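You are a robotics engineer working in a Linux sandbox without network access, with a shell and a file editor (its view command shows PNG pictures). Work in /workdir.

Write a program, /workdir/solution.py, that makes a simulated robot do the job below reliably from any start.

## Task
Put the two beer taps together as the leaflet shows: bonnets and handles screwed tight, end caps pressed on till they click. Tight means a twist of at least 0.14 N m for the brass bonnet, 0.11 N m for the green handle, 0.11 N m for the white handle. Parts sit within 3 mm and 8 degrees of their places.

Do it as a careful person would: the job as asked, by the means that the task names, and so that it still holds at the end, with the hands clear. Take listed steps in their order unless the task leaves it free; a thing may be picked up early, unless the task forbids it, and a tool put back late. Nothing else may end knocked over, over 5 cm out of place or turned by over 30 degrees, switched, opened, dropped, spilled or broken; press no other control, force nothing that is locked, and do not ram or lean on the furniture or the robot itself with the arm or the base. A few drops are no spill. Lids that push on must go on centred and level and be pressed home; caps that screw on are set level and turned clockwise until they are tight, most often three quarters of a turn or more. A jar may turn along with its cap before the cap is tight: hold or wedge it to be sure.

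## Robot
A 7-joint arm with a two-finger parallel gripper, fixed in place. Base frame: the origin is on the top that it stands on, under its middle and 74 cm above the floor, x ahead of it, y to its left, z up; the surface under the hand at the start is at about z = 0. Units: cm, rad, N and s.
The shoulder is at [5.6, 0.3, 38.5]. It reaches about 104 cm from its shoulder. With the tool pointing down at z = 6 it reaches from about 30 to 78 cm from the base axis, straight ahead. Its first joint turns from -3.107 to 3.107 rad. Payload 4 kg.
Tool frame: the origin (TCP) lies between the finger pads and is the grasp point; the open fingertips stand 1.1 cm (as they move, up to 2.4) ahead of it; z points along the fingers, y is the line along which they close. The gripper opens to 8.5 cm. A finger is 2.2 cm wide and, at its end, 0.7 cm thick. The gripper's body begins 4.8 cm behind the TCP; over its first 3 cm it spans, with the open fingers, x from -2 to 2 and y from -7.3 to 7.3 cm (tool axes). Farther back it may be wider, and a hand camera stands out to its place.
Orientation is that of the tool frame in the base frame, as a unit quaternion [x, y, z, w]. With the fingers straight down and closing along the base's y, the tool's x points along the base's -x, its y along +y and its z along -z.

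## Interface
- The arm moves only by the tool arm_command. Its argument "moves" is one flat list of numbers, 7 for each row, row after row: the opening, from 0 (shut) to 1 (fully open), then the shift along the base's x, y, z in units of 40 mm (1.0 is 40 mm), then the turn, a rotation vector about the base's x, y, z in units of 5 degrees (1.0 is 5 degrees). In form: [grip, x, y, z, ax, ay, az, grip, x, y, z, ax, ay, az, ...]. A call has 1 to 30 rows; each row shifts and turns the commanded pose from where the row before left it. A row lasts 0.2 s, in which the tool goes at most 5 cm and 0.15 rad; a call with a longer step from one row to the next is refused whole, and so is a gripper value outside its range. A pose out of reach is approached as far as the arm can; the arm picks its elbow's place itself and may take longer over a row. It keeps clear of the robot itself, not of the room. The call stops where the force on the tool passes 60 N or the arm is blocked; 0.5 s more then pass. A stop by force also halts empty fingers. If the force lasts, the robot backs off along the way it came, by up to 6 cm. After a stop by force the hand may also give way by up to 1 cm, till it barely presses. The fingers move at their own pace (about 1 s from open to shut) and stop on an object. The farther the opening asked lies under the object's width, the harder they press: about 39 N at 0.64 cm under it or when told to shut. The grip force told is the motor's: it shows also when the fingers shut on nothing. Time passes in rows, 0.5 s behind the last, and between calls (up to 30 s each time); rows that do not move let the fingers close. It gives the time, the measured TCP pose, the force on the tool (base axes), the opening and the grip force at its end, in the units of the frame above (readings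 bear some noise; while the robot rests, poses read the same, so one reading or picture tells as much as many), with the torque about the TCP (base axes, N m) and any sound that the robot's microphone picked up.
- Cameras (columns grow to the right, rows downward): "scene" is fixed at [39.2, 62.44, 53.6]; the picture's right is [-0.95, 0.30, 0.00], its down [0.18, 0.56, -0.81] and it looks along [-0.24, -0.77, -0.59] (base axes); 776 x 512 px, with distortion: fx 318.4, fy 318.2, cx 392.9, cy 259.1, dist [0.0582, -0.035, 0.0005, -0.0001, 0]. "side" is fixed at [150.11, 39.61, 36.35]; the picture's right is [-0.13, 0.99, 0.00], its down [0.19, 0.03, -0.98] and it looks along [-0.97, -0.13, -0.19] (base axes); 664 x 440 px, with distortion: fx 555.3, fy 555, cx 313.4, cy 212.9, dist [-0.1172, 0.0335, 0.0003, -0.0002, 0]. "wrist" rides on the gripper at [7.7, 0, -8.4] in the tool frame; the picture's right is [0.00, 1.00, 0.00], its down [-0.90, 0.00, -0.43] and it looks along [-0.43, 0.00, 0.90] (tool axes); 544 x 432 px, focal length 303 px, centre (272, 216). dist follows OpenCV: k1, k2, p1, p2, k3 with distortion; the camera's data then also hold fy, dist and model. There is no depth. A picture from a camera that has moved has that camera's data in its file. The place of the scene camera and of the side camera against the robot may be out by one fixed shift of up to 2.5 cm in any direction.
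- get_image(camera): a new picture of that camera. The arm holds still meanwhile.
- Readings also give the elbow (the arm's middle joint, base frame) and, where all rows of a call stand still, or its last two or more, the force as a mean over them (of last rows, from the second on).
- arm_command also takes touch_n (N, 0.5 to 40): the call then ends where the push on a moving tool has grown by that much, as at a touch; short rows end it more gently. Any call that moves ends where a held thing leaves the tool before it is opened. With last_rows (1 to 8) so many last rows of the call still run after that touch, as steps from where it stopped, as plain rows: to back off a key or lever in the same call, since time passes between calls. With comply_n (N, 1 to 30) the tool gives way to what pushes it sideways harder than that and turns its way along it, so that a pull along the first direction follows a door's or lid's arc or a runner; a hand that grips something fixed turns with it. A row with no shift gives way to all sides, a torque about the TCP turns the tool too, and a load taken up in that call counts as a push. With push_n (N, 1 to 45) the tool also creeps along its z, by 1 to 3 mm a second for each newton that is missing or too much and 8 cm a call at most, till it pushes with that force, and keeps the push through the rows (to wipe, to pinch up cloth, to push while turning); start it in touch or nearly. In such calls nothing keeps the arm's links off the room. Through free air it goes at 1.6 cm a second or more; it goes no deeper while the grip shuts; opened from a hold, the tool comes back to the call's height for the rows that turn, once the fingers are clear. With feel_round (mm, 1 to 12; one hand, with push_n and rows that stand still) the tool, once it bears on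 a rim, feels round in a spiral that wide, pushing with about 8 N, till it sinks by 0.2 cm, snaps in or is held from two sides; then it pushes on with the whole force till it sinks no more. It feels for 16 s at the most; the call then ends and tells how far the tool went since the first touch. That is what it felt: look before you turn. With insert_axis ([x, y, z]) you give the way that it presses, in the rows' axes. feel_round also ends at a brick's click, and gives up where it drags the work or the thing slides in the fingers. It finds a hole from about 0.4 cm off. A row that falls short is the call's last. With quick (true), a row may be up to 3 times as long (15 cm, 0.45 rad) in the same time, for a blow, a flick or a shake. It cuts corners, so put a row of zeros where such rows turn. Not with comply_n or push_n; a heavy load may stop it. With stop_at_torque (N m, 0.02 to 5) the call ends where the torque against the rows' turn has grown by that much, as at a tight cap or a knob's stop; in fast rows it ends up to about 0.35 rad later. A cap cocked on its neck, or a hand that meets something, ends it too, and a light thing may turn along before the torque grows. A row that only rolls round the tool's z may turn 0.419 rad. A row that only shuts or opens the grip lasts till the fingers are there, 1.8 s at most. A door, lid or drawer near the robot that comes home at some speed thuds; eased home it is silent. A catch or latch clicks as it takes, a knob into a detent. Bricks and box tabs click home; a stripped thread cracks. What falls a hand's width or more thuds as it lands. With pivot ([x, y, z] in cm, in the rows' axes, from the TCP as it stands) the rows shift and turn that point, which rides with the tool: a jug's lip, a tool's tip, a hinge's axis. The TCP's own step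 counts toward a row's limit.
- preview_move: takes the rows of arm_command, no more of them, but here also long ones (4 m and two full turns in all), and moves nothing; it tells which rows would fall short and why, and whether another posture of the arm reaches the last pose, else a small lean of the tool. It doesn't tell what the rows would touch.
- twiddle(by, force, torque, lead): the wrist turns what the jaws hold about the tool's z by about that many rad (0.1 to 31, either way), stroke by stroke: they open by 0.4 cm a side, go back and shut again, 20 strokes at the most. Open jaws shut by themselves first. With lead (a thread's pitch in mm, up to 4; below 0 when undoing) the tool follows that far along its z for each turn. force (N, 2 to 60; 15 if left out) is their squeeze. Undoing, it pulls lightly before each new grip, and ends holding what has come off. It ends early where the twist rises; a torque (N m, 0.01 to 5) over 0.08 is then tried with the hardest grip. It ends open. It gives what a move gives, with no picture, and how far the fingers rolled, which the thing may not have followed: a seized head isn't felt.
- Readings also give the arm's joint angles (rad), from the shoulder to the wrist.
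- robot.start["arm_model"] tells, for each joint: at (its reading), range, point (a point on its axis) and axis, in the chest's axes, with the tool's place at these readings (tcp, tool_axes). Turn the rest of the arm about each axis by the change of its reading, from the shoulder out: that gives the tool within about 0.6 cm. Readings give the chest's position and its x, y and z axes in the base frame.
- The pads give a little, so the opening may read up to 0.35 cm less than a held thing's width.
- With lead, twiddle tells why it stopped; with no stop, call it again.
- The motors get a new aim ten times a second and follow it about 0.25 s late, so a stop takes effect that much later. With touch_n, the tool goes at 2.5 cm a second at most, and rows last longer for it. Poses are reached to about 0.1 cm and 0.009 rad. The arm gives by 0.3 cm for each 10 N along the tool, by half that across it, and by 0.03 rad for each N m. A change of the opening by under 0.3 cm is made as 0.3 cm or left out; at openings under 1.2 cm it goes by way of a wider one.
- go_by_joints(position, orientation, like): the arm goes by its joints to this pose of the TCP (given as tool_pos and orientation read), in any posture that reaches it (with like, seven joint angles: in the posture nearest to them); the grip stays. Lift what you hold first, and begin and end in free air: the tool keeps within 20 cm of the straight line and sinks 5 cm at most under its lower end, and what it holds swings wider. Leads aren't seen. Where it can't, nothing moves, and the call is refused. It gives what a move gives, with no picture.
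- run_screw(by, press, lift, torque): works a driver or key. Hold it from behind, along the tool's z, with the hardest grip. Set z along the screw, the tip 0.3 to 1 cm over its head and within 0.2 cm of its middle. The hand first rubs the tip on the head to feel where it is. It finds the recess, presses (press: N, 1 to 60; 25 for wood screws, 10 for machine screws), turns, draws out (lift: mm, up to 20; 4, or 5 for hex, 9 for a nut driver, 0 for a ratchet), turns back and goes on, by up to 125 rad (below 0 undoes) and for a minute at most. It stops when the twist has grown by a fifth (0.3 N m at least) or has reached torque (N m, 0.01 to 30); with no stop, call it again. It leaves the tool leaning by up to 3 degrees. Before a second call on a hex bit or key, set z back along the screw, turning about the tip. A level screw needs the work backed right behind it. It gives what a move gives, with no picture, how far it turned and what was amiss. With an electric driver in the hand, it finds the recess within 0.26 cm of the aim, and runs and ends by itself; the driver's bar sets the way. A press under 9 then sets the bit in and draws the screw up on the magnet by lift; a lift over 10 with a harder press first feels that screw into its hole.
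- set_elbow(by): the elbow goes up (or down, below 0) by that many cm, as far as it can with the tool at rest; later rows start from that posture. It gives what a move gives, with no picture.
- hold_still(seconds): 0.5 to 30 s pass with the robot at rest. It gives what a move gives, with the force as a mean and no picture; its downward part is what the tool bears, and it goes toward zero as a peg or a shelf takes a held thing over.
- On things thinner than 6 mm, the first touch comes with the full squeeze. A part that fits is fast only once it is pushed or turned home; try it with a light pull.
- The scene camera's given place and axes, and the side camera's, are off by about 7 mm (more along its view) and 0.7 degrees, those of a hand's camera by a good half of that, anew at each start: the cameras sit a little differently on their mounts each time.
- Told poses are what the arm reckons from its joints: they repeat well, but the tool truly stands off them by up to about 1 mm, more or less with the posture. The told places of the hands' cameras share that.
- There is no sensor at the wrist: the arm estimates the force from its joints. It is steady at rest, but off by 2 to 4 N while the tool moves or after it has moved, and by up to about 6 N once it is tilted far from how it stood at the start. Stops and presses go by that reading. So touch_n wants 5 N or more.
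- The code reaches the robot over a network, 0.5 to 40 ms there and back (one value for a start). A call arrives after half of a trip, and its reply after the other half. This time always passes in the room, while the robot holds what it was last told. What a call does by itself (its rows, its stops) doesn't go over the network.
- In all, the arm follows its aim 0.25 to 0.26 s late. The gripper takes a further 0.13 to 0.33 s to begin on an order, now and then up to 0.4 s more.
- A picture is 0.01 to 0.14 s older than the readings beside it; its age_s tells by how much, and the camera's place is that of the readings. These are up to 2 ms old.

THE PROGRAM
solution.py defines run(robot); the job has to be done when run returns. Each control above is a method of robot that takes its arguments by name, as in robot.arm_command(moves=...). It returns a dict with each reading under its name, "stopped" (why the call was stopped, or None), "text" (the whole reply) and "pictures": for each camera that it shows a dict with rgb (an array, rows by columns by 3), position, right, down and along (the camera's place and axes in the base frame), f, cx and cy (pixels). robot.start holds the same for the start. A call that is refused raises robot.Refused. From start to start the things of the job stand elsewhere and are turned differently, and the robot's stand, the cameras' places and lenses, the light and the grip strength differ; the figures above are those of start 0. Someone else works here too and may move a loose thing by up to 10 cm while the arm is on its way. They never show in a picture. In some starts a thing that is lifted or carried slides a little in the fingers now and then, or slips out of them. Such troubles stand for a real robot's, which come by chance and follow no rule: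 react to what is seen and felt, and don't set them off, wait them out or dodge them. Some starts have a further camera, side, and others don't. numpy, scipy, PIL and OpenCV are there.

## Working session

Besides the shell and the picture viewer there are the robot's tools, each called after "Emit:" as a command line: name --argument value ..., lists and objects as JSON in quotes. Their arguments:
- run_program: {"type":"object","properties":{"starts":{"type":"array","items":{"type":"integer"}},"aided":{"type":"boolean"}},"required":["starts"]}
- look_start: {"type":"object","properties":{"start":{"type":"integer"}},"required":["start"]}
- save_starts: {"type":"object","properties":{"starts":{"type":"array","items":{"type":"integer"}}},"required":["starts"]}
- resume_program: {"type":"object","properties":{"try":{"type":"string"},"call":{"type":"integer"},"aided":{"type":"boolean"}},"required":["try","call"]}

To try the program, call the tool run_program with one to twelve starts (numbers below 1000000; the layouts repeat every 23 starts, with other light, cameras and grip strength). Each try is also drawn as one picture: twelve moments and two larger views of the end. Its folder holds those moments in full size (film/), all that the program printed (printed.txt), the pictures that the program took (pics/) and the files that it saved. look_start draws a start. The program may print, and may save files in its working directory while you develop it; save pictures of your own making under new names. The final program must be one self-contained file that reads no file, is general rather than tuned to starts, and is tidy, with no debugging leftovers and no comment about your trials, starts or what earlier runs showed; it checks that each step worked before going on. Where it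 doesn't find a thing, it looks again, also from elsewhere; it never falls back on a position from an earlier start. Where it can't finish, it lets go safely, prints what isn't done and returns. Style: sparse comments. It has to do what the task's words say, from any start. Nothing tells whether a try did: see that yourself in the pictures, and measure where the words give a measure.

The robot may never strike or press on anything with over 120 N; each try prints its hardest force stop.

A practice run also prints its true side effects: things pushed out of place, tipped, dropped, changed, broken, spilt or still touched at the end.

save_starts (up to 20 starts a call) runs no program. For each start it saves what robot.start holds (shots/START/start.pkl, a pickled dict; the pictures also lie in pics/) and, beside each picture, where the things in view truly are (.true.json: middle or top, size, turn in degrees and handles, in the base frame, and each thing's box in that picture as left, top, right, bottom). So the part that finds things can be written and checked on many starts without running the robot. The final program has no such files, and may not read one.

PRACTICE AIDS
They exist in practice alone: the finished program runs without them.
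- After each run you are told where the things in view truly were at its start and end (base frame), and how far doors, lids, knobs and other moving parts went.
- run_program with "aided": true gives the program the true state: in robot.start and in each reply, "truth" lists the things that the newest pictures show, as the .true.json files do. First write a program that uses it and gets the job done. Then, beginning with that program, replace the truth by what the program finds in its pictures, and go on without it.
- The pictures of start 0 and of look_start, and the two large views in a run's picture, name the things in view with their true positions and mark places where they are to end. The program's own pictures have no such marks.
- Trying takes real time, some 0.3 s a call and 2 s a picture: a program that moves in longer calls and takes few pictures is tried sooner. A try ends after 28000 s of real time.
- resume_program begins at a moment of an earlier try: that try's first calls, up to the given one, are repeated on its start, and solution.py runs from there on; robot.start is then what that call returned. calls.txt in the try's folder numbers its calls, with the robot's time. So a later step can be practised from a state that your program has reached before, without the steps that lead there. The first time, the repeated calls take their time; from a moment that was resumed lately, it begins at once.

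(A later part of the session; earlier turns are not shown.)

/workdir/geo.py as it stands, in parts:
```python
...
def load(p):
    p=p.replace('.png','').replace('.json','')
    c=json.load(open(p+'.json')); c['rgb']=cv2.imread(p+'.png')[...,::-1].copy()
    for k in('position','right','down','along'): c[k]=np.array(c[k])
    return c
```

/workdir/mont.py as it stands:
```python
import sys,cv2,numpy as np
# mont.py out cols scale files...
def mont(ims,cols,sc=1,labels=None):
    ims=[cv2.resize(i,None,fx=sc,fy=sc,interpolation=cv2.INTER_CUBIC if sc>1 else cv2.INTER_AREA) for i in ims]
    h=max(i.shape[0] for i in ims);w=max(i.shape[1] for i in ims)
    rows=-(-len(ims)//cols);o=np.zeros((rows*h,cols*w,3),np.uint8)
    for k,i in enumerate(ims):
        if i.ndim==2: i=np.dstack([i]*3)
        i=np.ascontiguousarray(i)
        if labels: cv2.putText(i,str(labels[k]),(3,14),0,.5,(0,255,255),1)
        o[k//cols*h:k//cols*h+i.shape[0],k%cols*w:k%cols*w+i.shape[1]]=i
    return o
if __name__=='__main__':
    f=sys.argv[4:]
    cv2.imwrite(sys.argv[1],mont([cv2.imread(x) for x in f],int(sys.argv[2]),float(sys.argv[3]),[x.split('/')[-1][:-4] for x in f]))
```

Emit:
run_program --starts '[0]'

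```text
start 0: the program ran to its end; ended at 83 s after 87 calls; force stops 0; side effects: none; picture: runs/005_start0/film.png
truly, at the start (base frame, cm): tap tower middle [49.4, 12.8, 11.2], turned 42.0 degrees; drip pan middle [35.0, -12.7, 2.1], turned 30.0 degrees; drip grid middle [28.7, -1.9, 3.1], turned 30.0 degrees; rubber seal middle [67.5, 18.1, 1.4], turned 45.0 degrees; friction ring middle [74.6, 25.1, 1.4], turned 45.0 degrees; steel collar middle [63.6, 21.9, 1.7], turned 45.0 degrees; rubber seal middle [71.1, 21.6, 1.4], turned 45.0 degrees; friction ring middle [78.1, 28.7, 1.4], turned 45.0 degrees; steel collar middle [67.2, 25.5, 1.7], turned 45.0 degrees; brass bonnet middle [60.8, 28.3, 2.4], turned 45.0 degrees; green handle middle [62.9, 40.3, 5.1], turned 45.0 degrees; orange end cap middle [70.7, 29.0, 1.9], turned 45.0 degrees; brass bonnet middle [67.9, 35.4, 2.4], turned 45.0 degrees; white handle middle [55.8, 33.3, 5.1], turned 45.0 degrees; blue end cap middle [74.2, 32.6, 1.9], turned 45.0 degrees; drip tray board middle [31.7, -7.1, 1.1], turned 30.0 degrees
truly, at the end (base frame, cm): tap tower middle [49.4, 12.8, 11.2], turned 42.0 degrees; drip pan middle [35.0, -12.7, 2.1], turned 30.0 degrees; drip grid middle [28.7, -1.9, 3.1], turned 30.0 degrees; rubber seal middle [67.5, 18.1, 1.4], turned 45.0 degrees; friction ring middle [74.6, 25.1, 1.4], turned 45.0 degrees; steel collar middle [63.6, 21.9, 1.7], turned 45.0 degrees; rubber seal middle [71.1, 21.6, 1.4], turned 45.0 degrees; friction ring middle [78.1, 28.7, 1.4], turned 45.0 degrees; steel collar middle [67.2, 25.5, 1.7], turned 45.0 degrees; brass bonnet middle [60.8, 28.3, 2.4], turned 45.0 degrees; green handle middle [62.9, 40.3, 5.1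], turned 45.0 degrees; orange end cap middle [70.7, 29.0, 1.9], turned 45.0 degrees; brass bonnet middle [67.9, 35.4, 2.4], turned 45.0 degrees; white handle middle [55.8, 33.3, 5.1], turned 45.0 degrees; blue end cap middle [74.2, 32.6, 1.9], turned 45.0 degrees; tap leaflet middle [54.1, 58.3, 13.3], turned 45.0 degrees
0.3 -1.2] gap 8.52 q [-2.5  -1.43 -1.06  2.11 -1.05  1.69 -0.48] 
move [30.11 -1.09 24.  ] err [ 0.06  0.01 -0.08] 0.72 F [ 0.2 -1.7 -1. ] gap 8.52 q [-2.27 -1.43 -1.04  2.17 -0.88  1.8  -1.13] 
move [30.11 -1.09 12.56] err [-0.01 -0.03 -0.03] 0.52 F [-1.8  0.1  1.5] gap 8.52 q [-2.26 -1.6  -1.32  2.28 -1.19  1.68 -1.17] 
move [30.11 -1.09 12.56] err [ 0.01 -0.02 -0.02] 0.16 F [-2.2  0.   1.4] gap 8.52 q [-2.25 -1.6  -1.32  2.28 -1.19  1.68 -1.18] 
move [30.12 -1.11 32.  ] err [-0.02 -0.01  0.07] 0.16 F [-0.1  0.1 -0.9] gap 8.52 q [-2.21 -1.19 -1.    2.04 -0.69  1.78 -1.24] 
move [60. 15. 32.] err [ 0.03  0.08 -0.13] 0.58 F [-1.5 -0.2  0.1] gap 8.52 q [-2.36 -1.12 -1.51  1.16 -1.16  1.8  -1.93] 
move [60.03 15.08 32.  ] err [0.01 0.03 0.1 ] 0.36 F [-1.9 -0.4 -0.8] gap 8.52 q [-2.35 -1.11 -1.51  1.16 -1.16  1.8  -1.93] 
move [66.63 17.63 32.  ] err [ 0.03 -0.13 -0.03] 0.41 F [-1.5  0.1  0.5] gap 8.52 q [-2.38 -1.05 -1.61  1.38 -1.48  1.56 -1.74] 
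move [66.63 17.63  8.6 ] err [-0.07  0.01  0.09] 0.19 F [-0.1 -0.6  1.3] gap 8.52 q [-2.39 -1.39 -1.83  1.57 -1.84  1.33 -1.48] 
move [66.63 17.63  8.6 ] err [-0.02  0.07 -0.06] 0.15 F [ 0.1 -0.8  1. ] gap 8.52 q [-2.39 -1.4  -1.83  1.56 -1.84  1.33 -1.48] 
move [66.61 17.7  32.  ] err [ 0.03 -0.01  0.07] 0.00 F [ 1.2 -0.7 -0.2] gap 8.52 q [-2.37 -1.06 -1.6   1.39 -1.49  1.56 -1.75] 
move [67.85 22.18 32.  ] err [-0.01  0.04 -0.12] 0.34 F [ 0.3 -0.6  1.7] gap 8.52 q [-2.69 -1.13 -1.85  0.75 -1.48  1.89 -1.21] 
move [67.85 22.18 10.37] err [ 0.07 -0.09  0.06] 0.46 F [-0.5  0.4  1.4] gap 8.52 q [-2.65 -1.4  -1.93  0.97 -1.59  1.63 -0.96] 
move [67.85 22.18 10.37] err [-0.05  0.06  0.01] 0.25 F [1.1 0.1 1.2] gap 8.52 q [-2.64 -1.4  -1.92  0.97 -1.58  1.63 -0.97] 
move [67.8  22.24 32.  ] err [-0.03 -0.05  0.02] 0.39 F [ 1.9 -0.2  0.4] gap 8.52 q [-2.7  -1.12 -1.85  0.74 -1.47  1.89 -1.22] 
move [60.12 30.66 32.  ] err [ 0.06 -0.15 -0.12] 0.26 F [-0.3  1.  -0.2] gap 8.52 q [-2.39 -1.06 -1.79  1.08 -1.42  1.81 -1.17] 
move [60.12 30.66 15.65] err [-0.03  0.17  0.08] 0.18 F [ 0.6 -0.8  1.5] gap 8.52 q [-2.36 -1.28 -1.87  1.25 -1.56  1.63 -0.98] 
move [60.12 30.66 15.65] err [ 0.03  0.03 -0.04] 0.18 F [-0.2  0.4  0.9] gap 8.52 q [-2.37 -1.28 -1.87  1.25 -1.56  1.63 -0.98] 
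move [60.15 30.69 32.  ] err [-0.1  -0.01  0.09] 0.00 F [ 0.5 -1.2  0.5] gap 8.52 q [-2.39 -1.06 -1.78  1.08 -1.43  1.82 -1.18] 
move [45. 40. 40.] err [ 2.7  -1.68 -1.41] 20.14 F [-1.6 -0.8  1. ] gap 8.52 q [-1.92 -1.18 -1.15  1.12 -1.45  2.05 -3.06]
```

View /workdir/v/a.png

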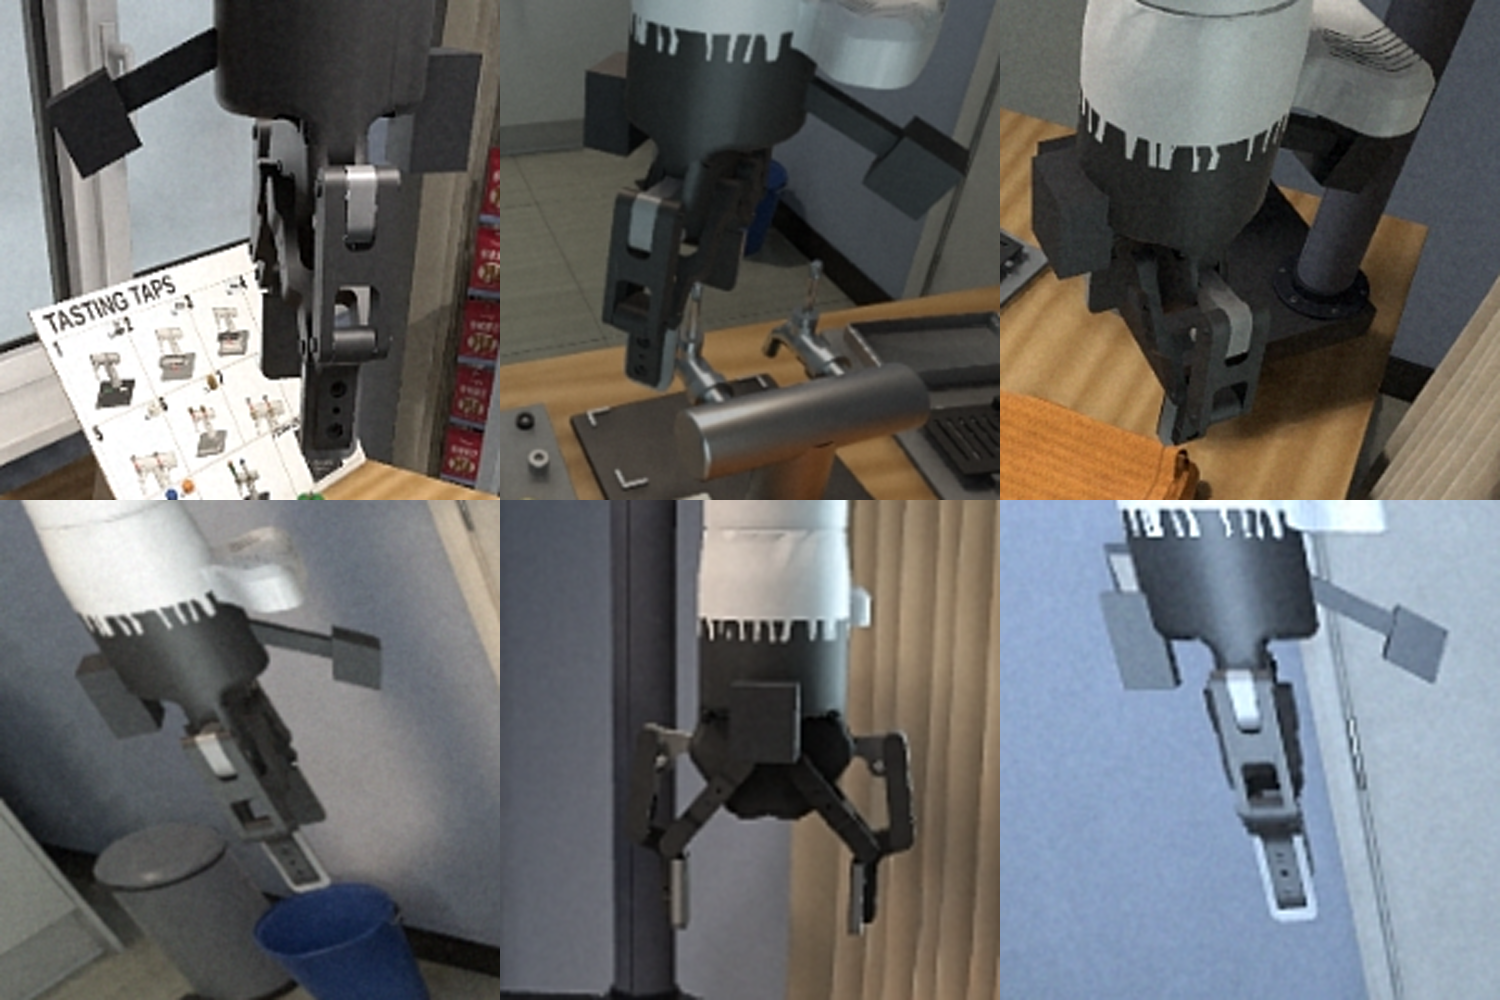

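```bash
cd /workdir; f=($(ls runs/005_start0/pics/*wrist.png)); python3 mont.py v/a.png 3 1.15 ${f[@]:1:8}; python3 mont.py v/b.png 3 1.15 ${f[@]:9:8}
```

```text
(no output)
```

View /workdir/v/a.png

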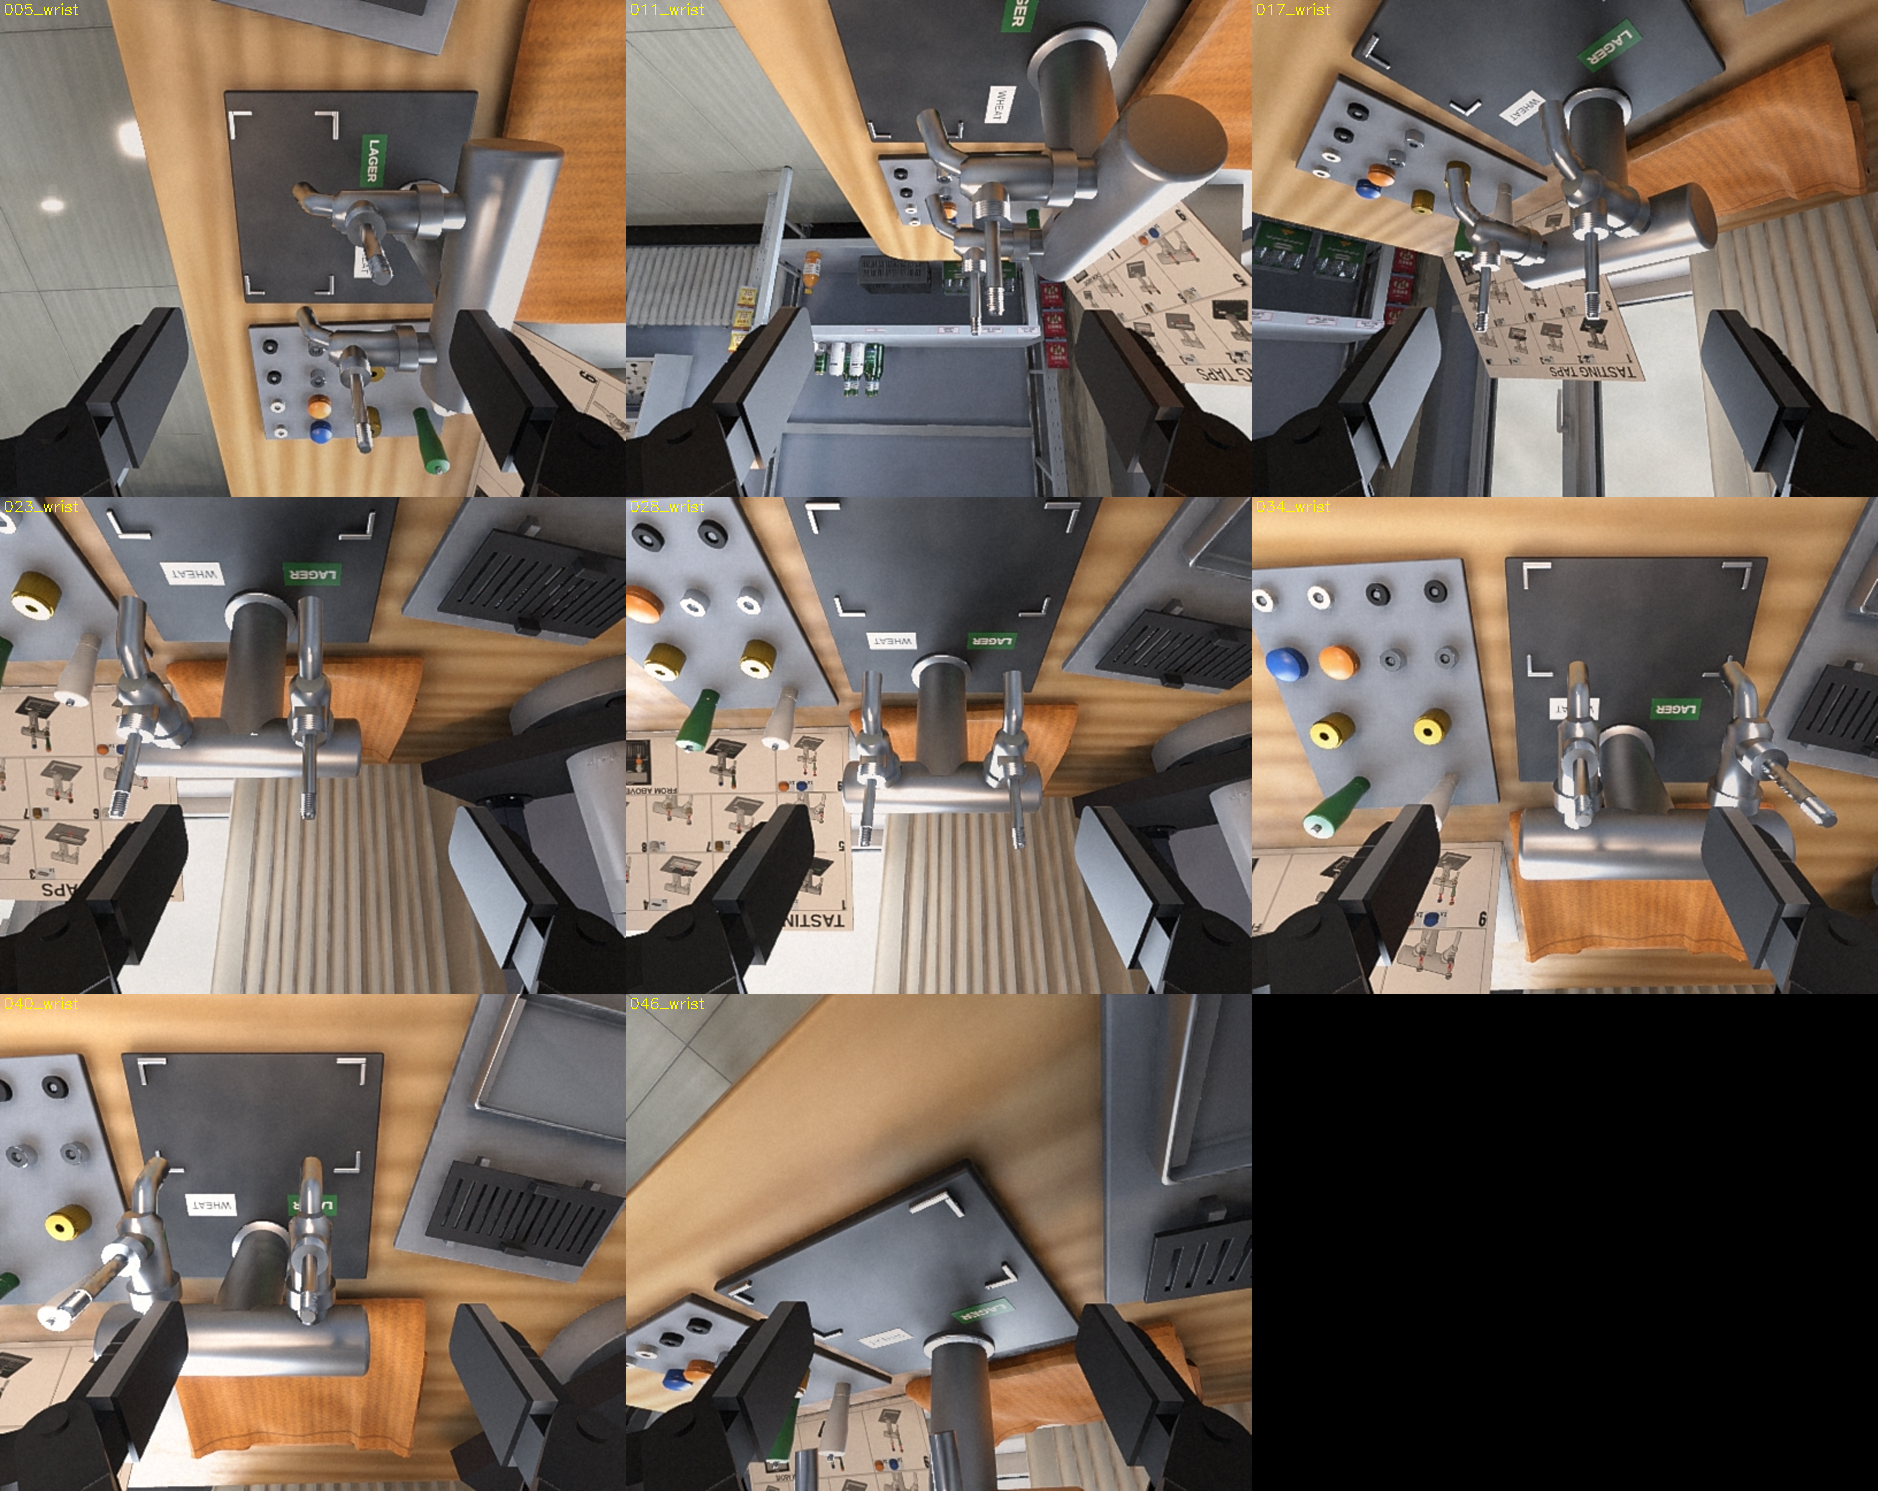

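View /workdir/v/b.png

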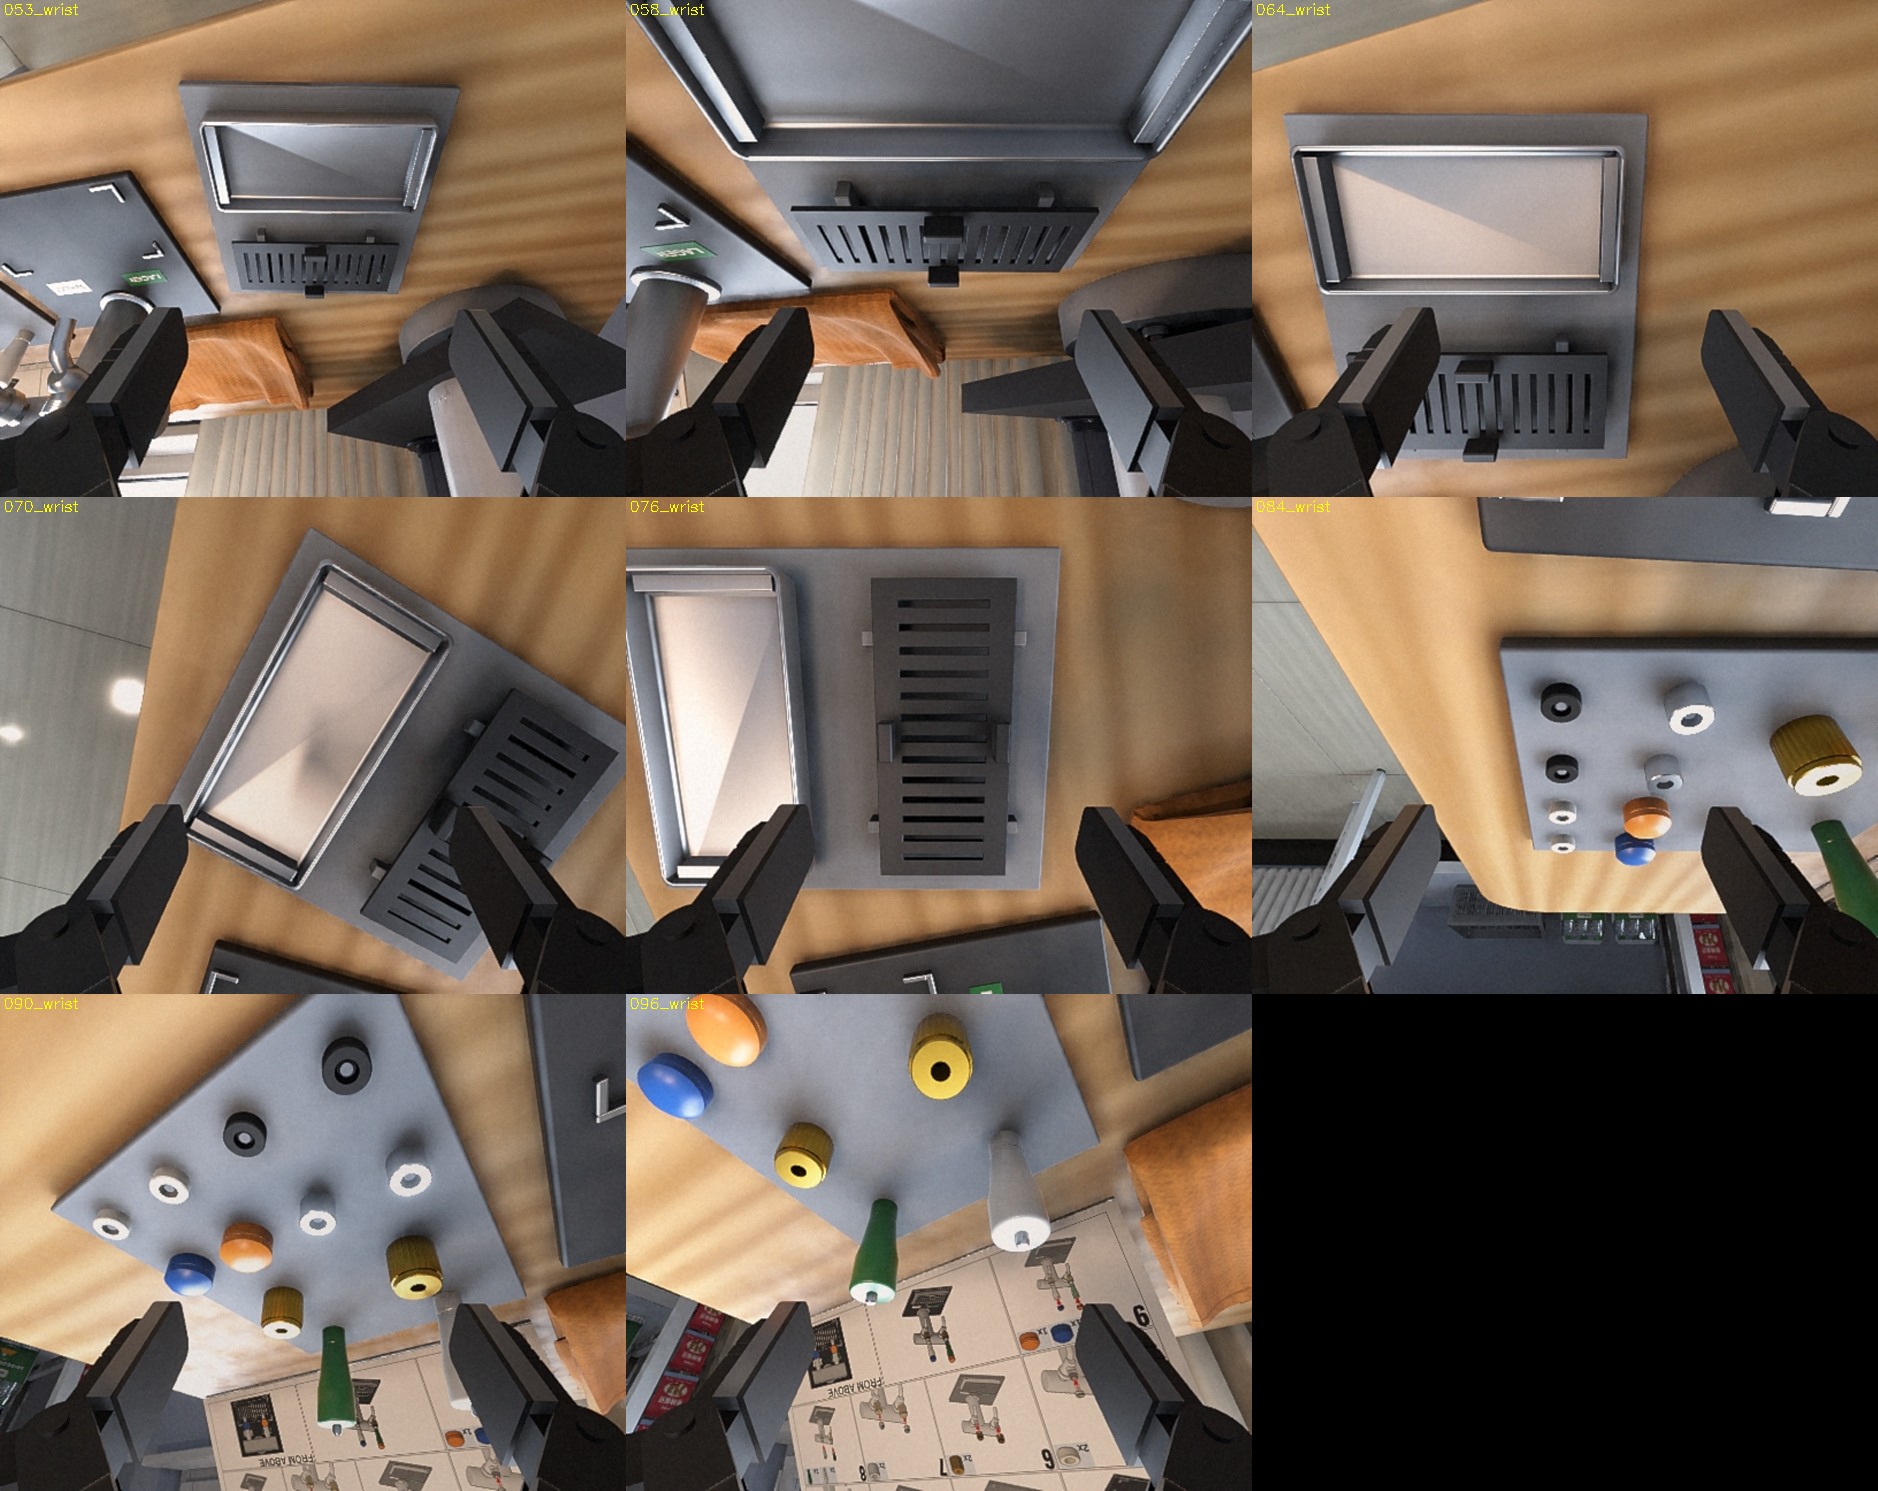

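```bash
cd /workdir; cat > crop.py <<'E'
import sys,cv2,numpy as np
from mont import mont
def crop(f,x,y,w,h,sc):
    im=cv2.imread(f) if isinstance(f,str) else f
    o=cv2.resize(im[y:y+h,x:x+w],None,fx=sc,fy=sc,interpolation=cv2.INTER_CUBIC)
    for u in range(-(-x//10)*10,x+w,10):
        X=int((u-x+.5)*sc);cv2.line(o,(X,0),(X,6),(0,255,255));
        if u%20==0: cv2.putText(o,str(u),(X-10,18),0,.35,(0,255,255))
    for v in range(-(-y//10)*10,y+h,10):
        Y=int((v-y+.5)*sc);cv2.line(o,(0,Y),(6,Y),(0,255,255));
        if v%20==0: cv2.putText(o,str(v),(8,Y+4),0,.35,(0,255,255))
    return o
E
python3 -c "
from crop import *
P='runs/005_start0/pics/%03d_wrist.png'
cv2.imwrite('v/a.png',mont([crop(P%11,240,85,160,210,4),crop(P%17,220,80,160,210,4),crop(P%23,190,80,160,210,4),crop(P%5,190,70,160,210,4),crop(P%46,220,130,160,210,4),crop(P%58,50,50,160,210,4)],3))"
```

```text
(no output)
```

View /workdir/v/a.png

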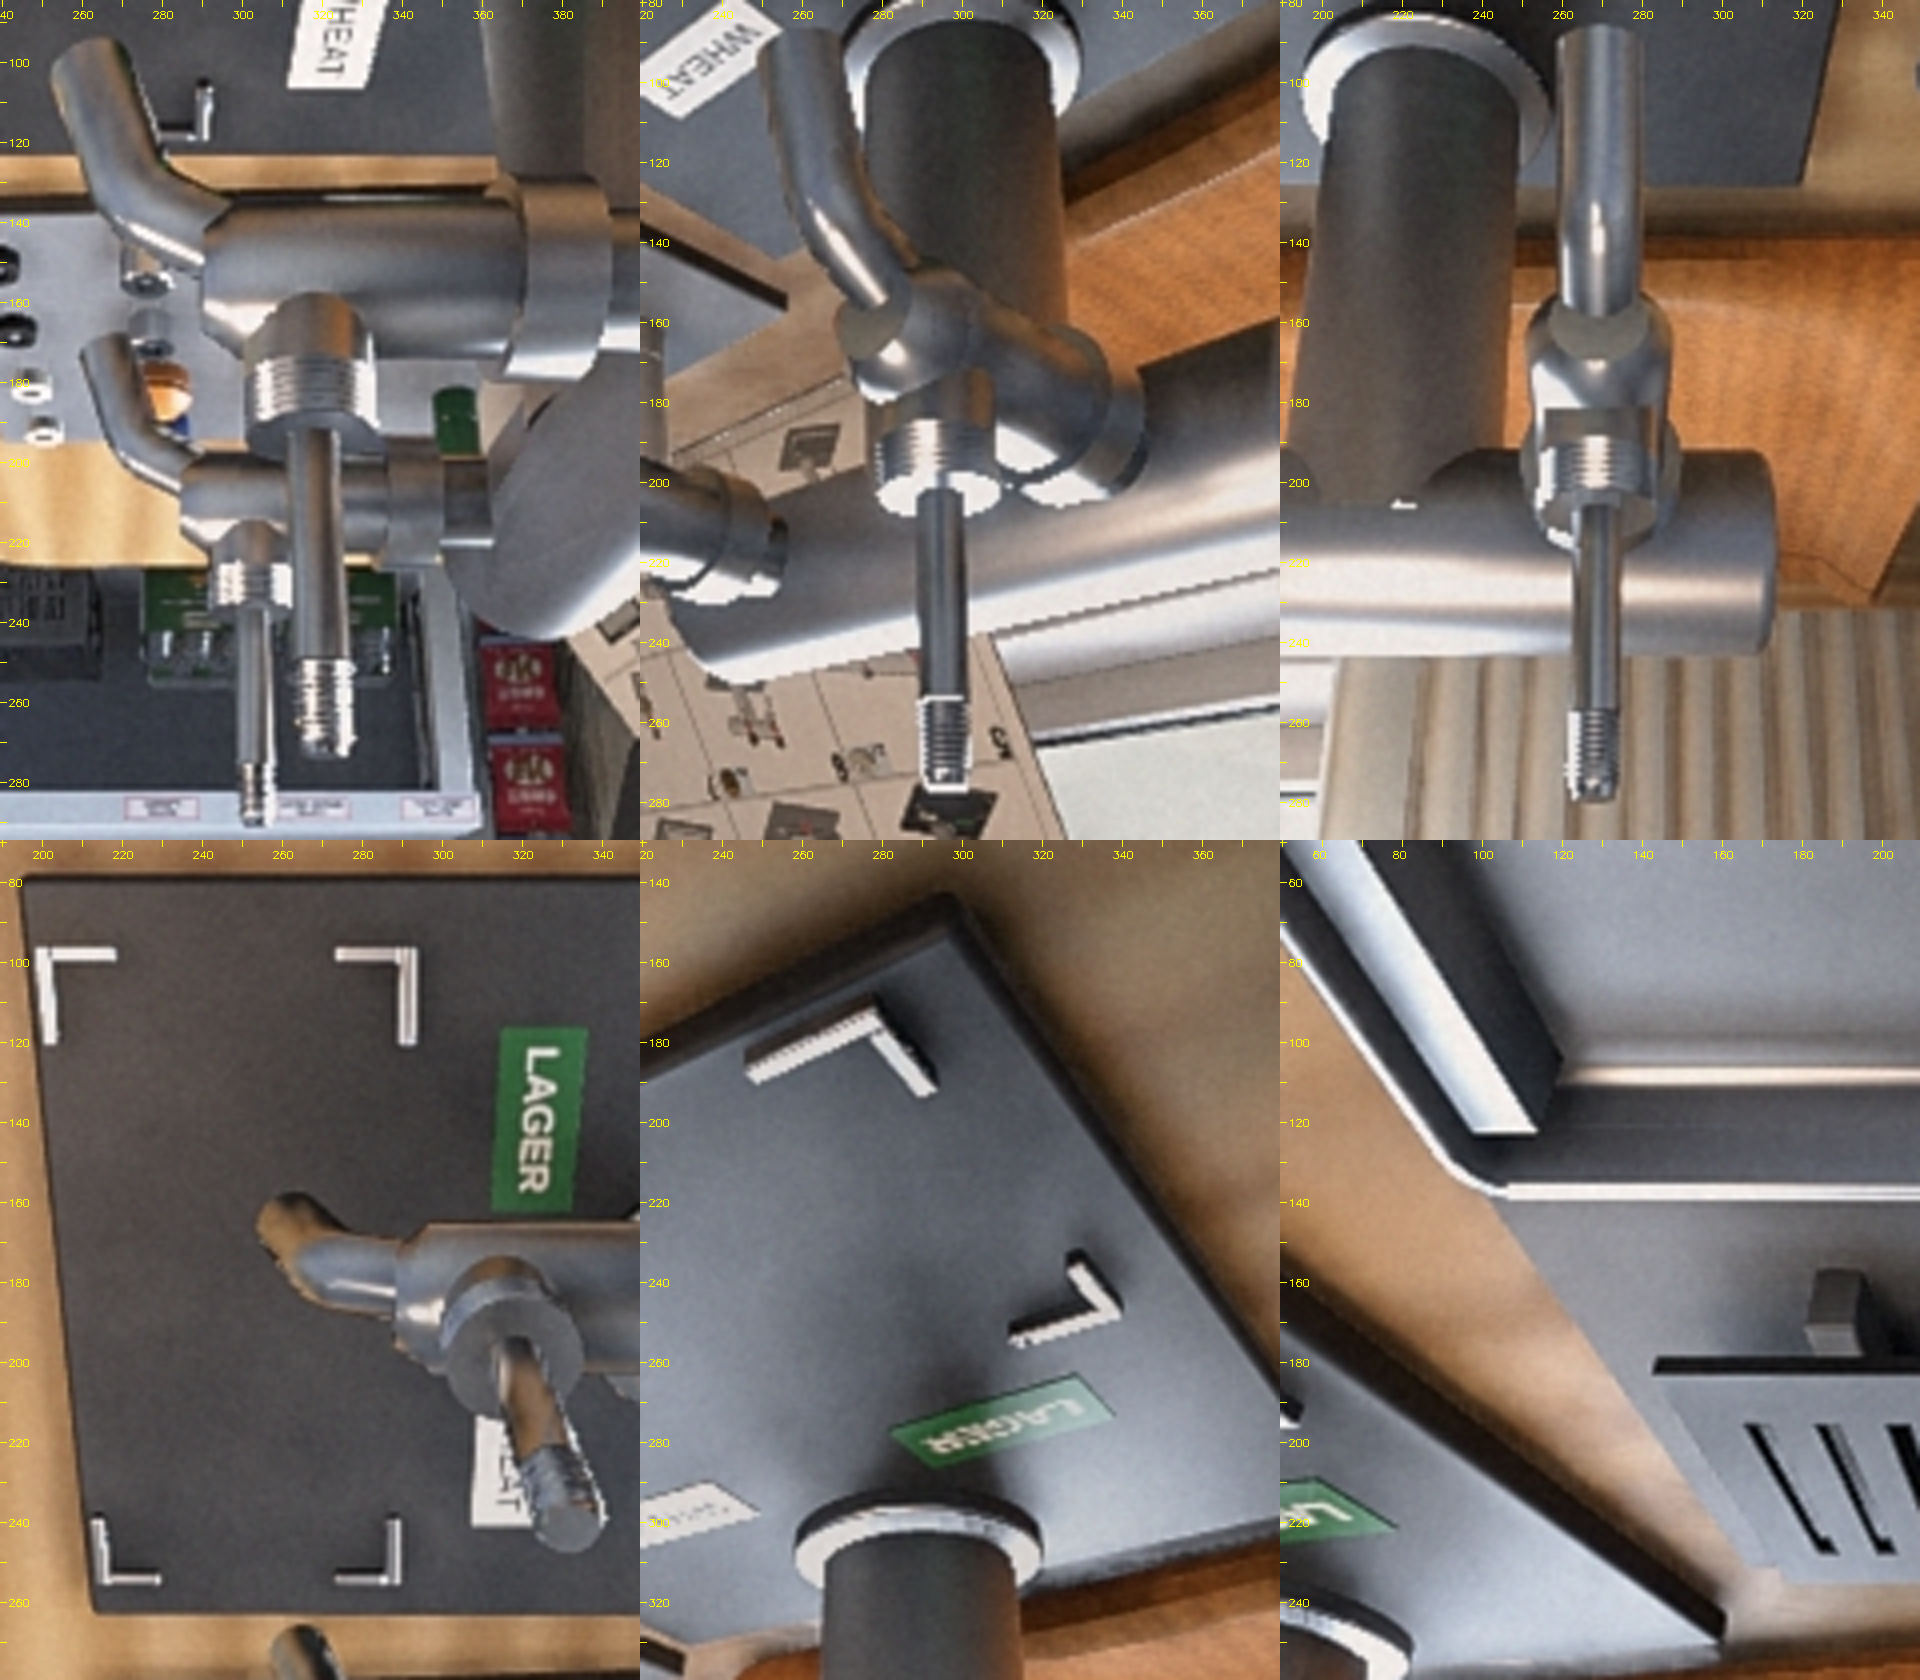

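```bash
cd /workdir; cat > off.py <<'E'
import numpy as np, cv2, glob, json
from geo import load
from scipy.spatial.transform import Rotation as Rot
from scipy.optimize import least_squares
from mont import mont
np.set_printoptions(precision=3,suppress=True,linewidth=200)
def rz(a): return Rot.from_euler('z',a,degrees=True).as_matrix()
class V:
    def __init__(s,p):
        c=load(p); s.name=p; s.rgb=c['rgb']; s.img=cv2.GaussianBlur(c['rgb'].astype(np.float32),(0,0),.6)
        s.p0=c['position']; A=np.stack([c['right'],c['down'],c['along']],1); u,_,vt=np.linalg.svd(A); s.A0=u@vt
        s.set(np.zeros(8))
    def set(s,k):
        s.p=s.p0+s.A0@k[:3]; s.A=s.A0@Rot.from_rotvec(np.radians(k[3:6])).as_matrix(); s.f=302.6*(1+k[6]/100); s.k1=k[7]/100
    def proj(s,P):
        d=(np.asarray(P,float)-s.p)@s.A; n=d[...,:2]/np.maximum(d[...,2:],.1)
        n=n*(1+s.k1*np.minimum((n*n).sum(-1,keepdims=True),3))
        return n*s.f+[271.5,215.5]
    def ray(s,uv):
        n=(np.asarray(uv,float)-[271.5,215.5])/s.f
        return np.concatenate([n,np.ones_like(n[...,:1])],-1)@s.A.T
    def onz(s,uv,z):
        d=s.ray(uv); return s.p+d*((z-s.p[2])/d[...,2:])
    def at(s,uv,im=None):
        uv=np.asarray(uv,np.float32); sh=uv.shape[:-1]; uv=uv.reshape(sh[0],-1,2)
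        o=cv2.remap(s.img if im is None else im,uv[...,0],uv[...,1],cv2.INTER_LINEAR,borderMode=cv2.BORDER_REPLICATE)
        return o.reshape(*sh,-1)
FM=np.zeros((432,544),np.uint8)
cv2.fillPoly(FM,[np.array([[125,258],[168,258],[172,320],[130,432],[0,432],[0,340],[60,325]]),np.array([[385,258],[430,258],[490,330],[544,345],[544,432],[425,432],[382,320]])],1)
def search(v,uv,n,k):
    t=np.stack([-n[:,1],n[:,0]],1); s=np.arange(-k-1,k+1.01,.5)
    pr=v.at(uv[:,None,None]+s[None,:,None,None]*n[:,None,None]+np.array([-1.5,0,1.5])[None,None,:,None]*t[:,None,None]).mean(2)
    g=np.linalg.norm(pr[:,2:]-pr[:,:-2],axis=2); s=s[1:-1]
    i=np.clip(g.argmax(1),1,len(s)-2); r=np.arange(len(i)); a,b,c=g[r,i-1],g[r,i],g[r,i+1]
    ok=(b>=a)&(b>=c)&(b>10)
    off=s[i]+.25*(a-c)/np.minimum(a-2*b+c,-1e-6)
    ij=np.clip(uv.round().astype(int),0,[543,431])
    ok&=(uv>k+3).all(1)&(uv<[541-k,429-k]).all(1)&(FM[ij[:,1],ij[:,0]]==0)
    return uv+n*np.where(ok,off,0)[:,None],ok,pr
def tri(obs):
    A=np.zeros((3,3));b=np.zeros(3)
    for c,uv in obs:
        d=c.ray(uv);d/=np.linalg.norm(d);M=np.eye(3)-np.outer(d,d);A+=M;b+=M@c.p
    P=np.linalg.solve(A,b); return P,np.array([np.linalg.norm(c.proj(P)-uv) for c,uv in obs])
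E
cat > cal0.py <<'E'
from off import *
vs=[V(p) for p in sorted(glob.glob('runs/00[45]_start0/pics/*wrist.png')) if '000_' not in p]
# x: cam 8, then per box x,y,yaw,w,h,ztop ; zbottom ; bevel
x0=np.array([0]*8+[49.4,12.8,42,22,22,1, 65.8,30.4,45,20,25,1, 31.7,-7.1,30,21,25,1, 0],float)
def box(x,b,side,top):
    cx,cy,yaw,w,h,zt=x[8+6*b:14+6*b]; t=np.linspace(-.46,.46,25)
    nx,ny=[(1,0),(0,1),(-1,0),(0,-1)][side]
    L=np.stack([w*(nx/2-ny*t),h*(ny/2+nx*t),np.full(25,zt if top else x[-1])],1)
    return L@rz(yaw).T+[cx,cy,0], rz(yaw)@[nx,ny,0]
x=x0.copy()
for it,k in enumerate([9,6,4,2.5,2]):
    O=[]
    for v in vs:
        v.set(x)
        for b in range(3):
            for side in range(4):
                P,N=box(x,b,side,True); top=(v.p-P[0])@N<0
                P,N=box(x,b,side,top)
                if ((P-v.p)@v.A[:,2]).min()<3: continue
                uv=v.proj(P); t=uv[-1]-uv[0]; n=np.array([t[1],-t[0]])/np.linalg.norm(t)
                if (v.proj(P[12]+N*.1)-uv[12])@n<0: n=-n
                q,ok,pr=search(v,uv,np.tile(n,(25,1)),k)
                a=v.at(q+n*3);c=v.at(q-n*3); wood=lambda a:(a[:,0]-a[:,2])/(a[:,0]+a[:,2]+10)
                ok&=(wood(a)>.15)&(wood(c)<.12)
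                if ok.sum()>4: O.append((v,b,side,top,ok,q[ok],n))
    def res(x):
        for v in vs: v.set(x)
        return np.concatenate([(v.proj(box(x,b,s,top)[0][ok])-q)@n for v,b,s,top,ok,q,n in O])
    r=least_squares(res,x,loss='cauchy',f_scale=max(.4,k/6)); x=r.x
    print(k,len(r.fun),np.median(abs(r.fun)),x[:8],x[8:].round(2))
for v in vs: v.set(x)
for v in vs:
    print(v.name[5:8],v.name[-13:-10],' '.join('%d%d%s:%.1f'%(b,s,'t' if top else 'b',np.median((q-v.proj(box(x,b,s,top)[0][ok]))@n)) for w,b,s,top,ok,q,n in O if w is v))
np.save('cal0.npy',x)
E
python3 cal0.py
```

```text
9 2073 0.2805181797943068 [-0.176  0.122  0.656 -0.396 -0.227 -0.372  0.441  0.11 ] [49.36 12.71 42.25 21.9  21.83  1.21 65.69 30.42 45.02 19.86 24.86  1.04 31.77 -7.06 30.37 20.87 24.93  1.06  0.94]
6 2366 0.2781609418038966 [-0.153  0.121  0.721 -0.396 -0.268 -0.413  0.29   0.152] [49.35 12.73 42.26 21.93 21.88  1.15 65.69 30.43 45.02 19.87 24.86  1.03 31.77 -7.06 30.48 20.86 24.93  1.02  0.99]
4 2455 0.2667865290684471 [-0.154  0.134  0.685 -0.38  -0.262 -0.409  0.355  0.192] [49.34 12.73 42.25 21.93 21.88  1.15 65.68 30.43 45.02 19.87 24.86  1.04 31.77 -7.05 30.47 20.86 24.91  1.04  1.  ]
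2.5 2428 0.24016670971013576 [-0.154  0.135  0.681 -0.372 -0.266 -0.406  0.381  0.161] [49.34 12.73 42.26 21.93 21.89  1.15 65.68 30.42 45.02 19.87 24.86  1.03 31.77 -7.05 30.48 20.86 24.92  1.02  1.01]
2 2394 0.2264642506685488 [-0.151  0.137  0.683 -0.368 -0.269 -0.408  0.379  0.152] [49.34 12.73 42.25 21.93 21.89  1.15 65.68 30.42 45.02 19.87 24.86  1.03 31.77 -7.04 30.49 20.86 24.92  1.02  1.01]
004 002 00t:-0.1 01t:-1.4 02b:0.4 03t:-0.0 10t:-0.2 11t:-0.0 12b:0.1 13t:0.0 20t:0.0 21t:0.1 23t:0.1
004 006 00t:-0.0 02b:-0.2 03t:-0.1 10t:0.1 11t:-0.2 12b:-0.1 13t:0.0 20b:-0.1 21t:0.3 23t:-0.3
004 011 00b:-0.0 03t:-0.0 10t:-0.3 11t:-0.1 12b:0.0 13t:0.1
004 016 00t:0.1 10t:-0.0 11t:0.7 12b:0.4 13t:-0.5
004 021 11b:-0.6
004 026 10t:0.5 11b:0.2
004 030 
004 038 02b:1.2 03t:0.1 20t:-0.1 21t:0.6 22t:-0.1 23t:-0.1
004 043 03t:1.2 20t:0.5 21t:-0.9 22t:-0.1 23t:-0.9
004 047 02b:-0.2 03t:0.2 20t:0.4 21t:0.0 22t:-0.3 23t:0.2
004 052 00t:-0.4 01t:-0.1 02b:0.4 03t:0.3 10t:-0.4 12b:0.3 13t:0.1 20b:-0.9
005 005 00t:0.2 01t:0.4 02b:-0.0 03t:-0.2 10t:0.0 12b:-0.0 13t:-0.1 20b:-0.4
005 011 00t:0.0 03t:0.1 12b:-0.3 13t:0.2
005 017 00t:0.0 03b:0.9 10t:0.2 11t:-0.2 12b:-0.1 13b:-0.0
005 023 00t:-0.1 01t:0.4 02t:-0.0 11t:-0.5 12b:0.1 21t:-0.1
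005 028 00t:-0.1 01t:0.4 02t:0.1 11t:0.4 12b:0.1 21t:0.2
005 034 00t:0.3 01t:-0.0 02t:-0.5 03t:-0.1 10t:0.1 11t:-0.0 12b:-0.2 13t:0.0 21t:0.5
005 040 00t:-0.0 01t:0.1 02t:-0.2 03t:-0.1 12b:0.0 13t:-0.1 20b:-0.2 21t:0.2
005 046 12b:-0.0
005 053 00t:0.6 01t:0.1 12b:-0.4 20t:0.1 21t:-0.4 22t:0.2 23b:1.5
005 058 22t:0.2
005 064 20t:-0.7 21t:-0.5 22t:0.8 23t:0.1
005 070 20t:0.3 21t:-0.1 22t:-0.1 23t:0.4
005 076 20t:0.4 21t:-0.1 22t:-0.0
005 084 00t:-0.7 10t:0.4 13t:0.1
005 090 10t:0.3 11t:0.0 12t:-1.1
005 096 00b:1.3 01t:-0.2 10t:-0.1 11t:-0.3 12t:-0.0
```

```bash
cd /workdir; cat > meas.py <<'E'
from off import *
x=np.load('cal0.npy')
def view(r,n):
    v=V(f'runs/00{r}_start0/pics/{n:03d}_wrist.png'); v.set(x); return v
def fr(b):
    c=np.array([*x[8+6*b:10+6*b],0]); R=rz(x[10+6*b]); return (lambda L: np.asarray(L)@R.T+c),(lambda P:(P-c)@R)
TW,TWi=fr(0); PB,PBi=fr(1); DB,DBi=fr(2)
def rect(v,F,xr,yr,z,ppc=40):
    X,Y=np.meshgrid(np.arange(xr[0],xr[1],1/ppc),np.arange(yr[1],yr[0],-1/ppc))
    o=v.at(v.proj(F(np.stack([X,Y,X*0+z],-1))),v.rgb[...,::-1].copy()).astype(np.uint8)
    for u in range(int(np.ceil(xr[0])),int(xr[1])+1):
        for w in range(int(np.ceil(yr[0])),int(yr[1])+1):
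            cv2.circle(o,(round((u-xr[0])*ppc),round((yr[1]-w)*ppc)),1,(0,0,255),-1)
        cv2.putText(o,str(u),(round((u-xr[0])*ppc)-5,12),0,.4,(0,255,255))
    for w in range(int(np.ceil(yr[0])),int(yr[1])+1): cv2.putText(o,str(w),(0,round((yr[1]-w)*ppc)+4),0,.4,(0,255,255))
    return o
if __name__=='__main__':
    a,b,c,d=view(5,11),view(5,17),view(5,23),view(5,5)
    P=lambda X,Y,x0,y0,ox,oy:[(X-ox)/4-.5+x0,(Y-oy)/4-.5+y0]
    for nm,pts in dict(tip=[(325,746),(944,786),(1592,790),(568,1519)],boss=[(314,432),(938,492),(1596,508),(512,1353)],thr=[(323,662),(942,700),(1594,712),None],spout=[(90,58),(800,40),(1599,36),None]).items():
        o=[(v,P(*p,*k)) for v,p,k in zip((a,b,c,d),pts,((240,85,0,0),(220,80,640,0),(190,80,1280,0),(190,70,0,840))) if p]
        Q,e=tri(o); print(nm,TWi(Q),e)
    Q=TW([-5.5,-3,20]); print('dist',[((Q-v.p)@v.A[:,2])/v.f/4 for v in (a,b,c,d)])
    cv2.imwrite('v/a.png',mont([rect(view(5,34),TW,(-11.5,11.5),(-11.5,11.5),1.2),rect(view(5,40),TW,(-11.5,11.5),(-11.5,11.5),1.6),rect(view(4,38),DB,(-11.5,11.5),(-11.5,11.5),3.2),rect(view(4,43),DB,(-11.5,11.5),(-11.5,11.5),2.6)],2))
E
python3 meas.py
```

```text
tip [-4.964 -0.507 22.375] [0.311 1.415 0.609 1.327]
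boss [-4.973 -0.481 17.657] [0.485 0.866 0.384 1.183]
thr [-4.944 -0.5   21.148] [0.689 0.539 0.475]
spout [-4.963 -3.928 10.797] [0.227 0.541 0.411]
dist [np.float64(0.013977769559950552), np.float64(0.013986684419532693), np.float64(0.013905188323073255), np.float64(0.012605727463819813)]
```

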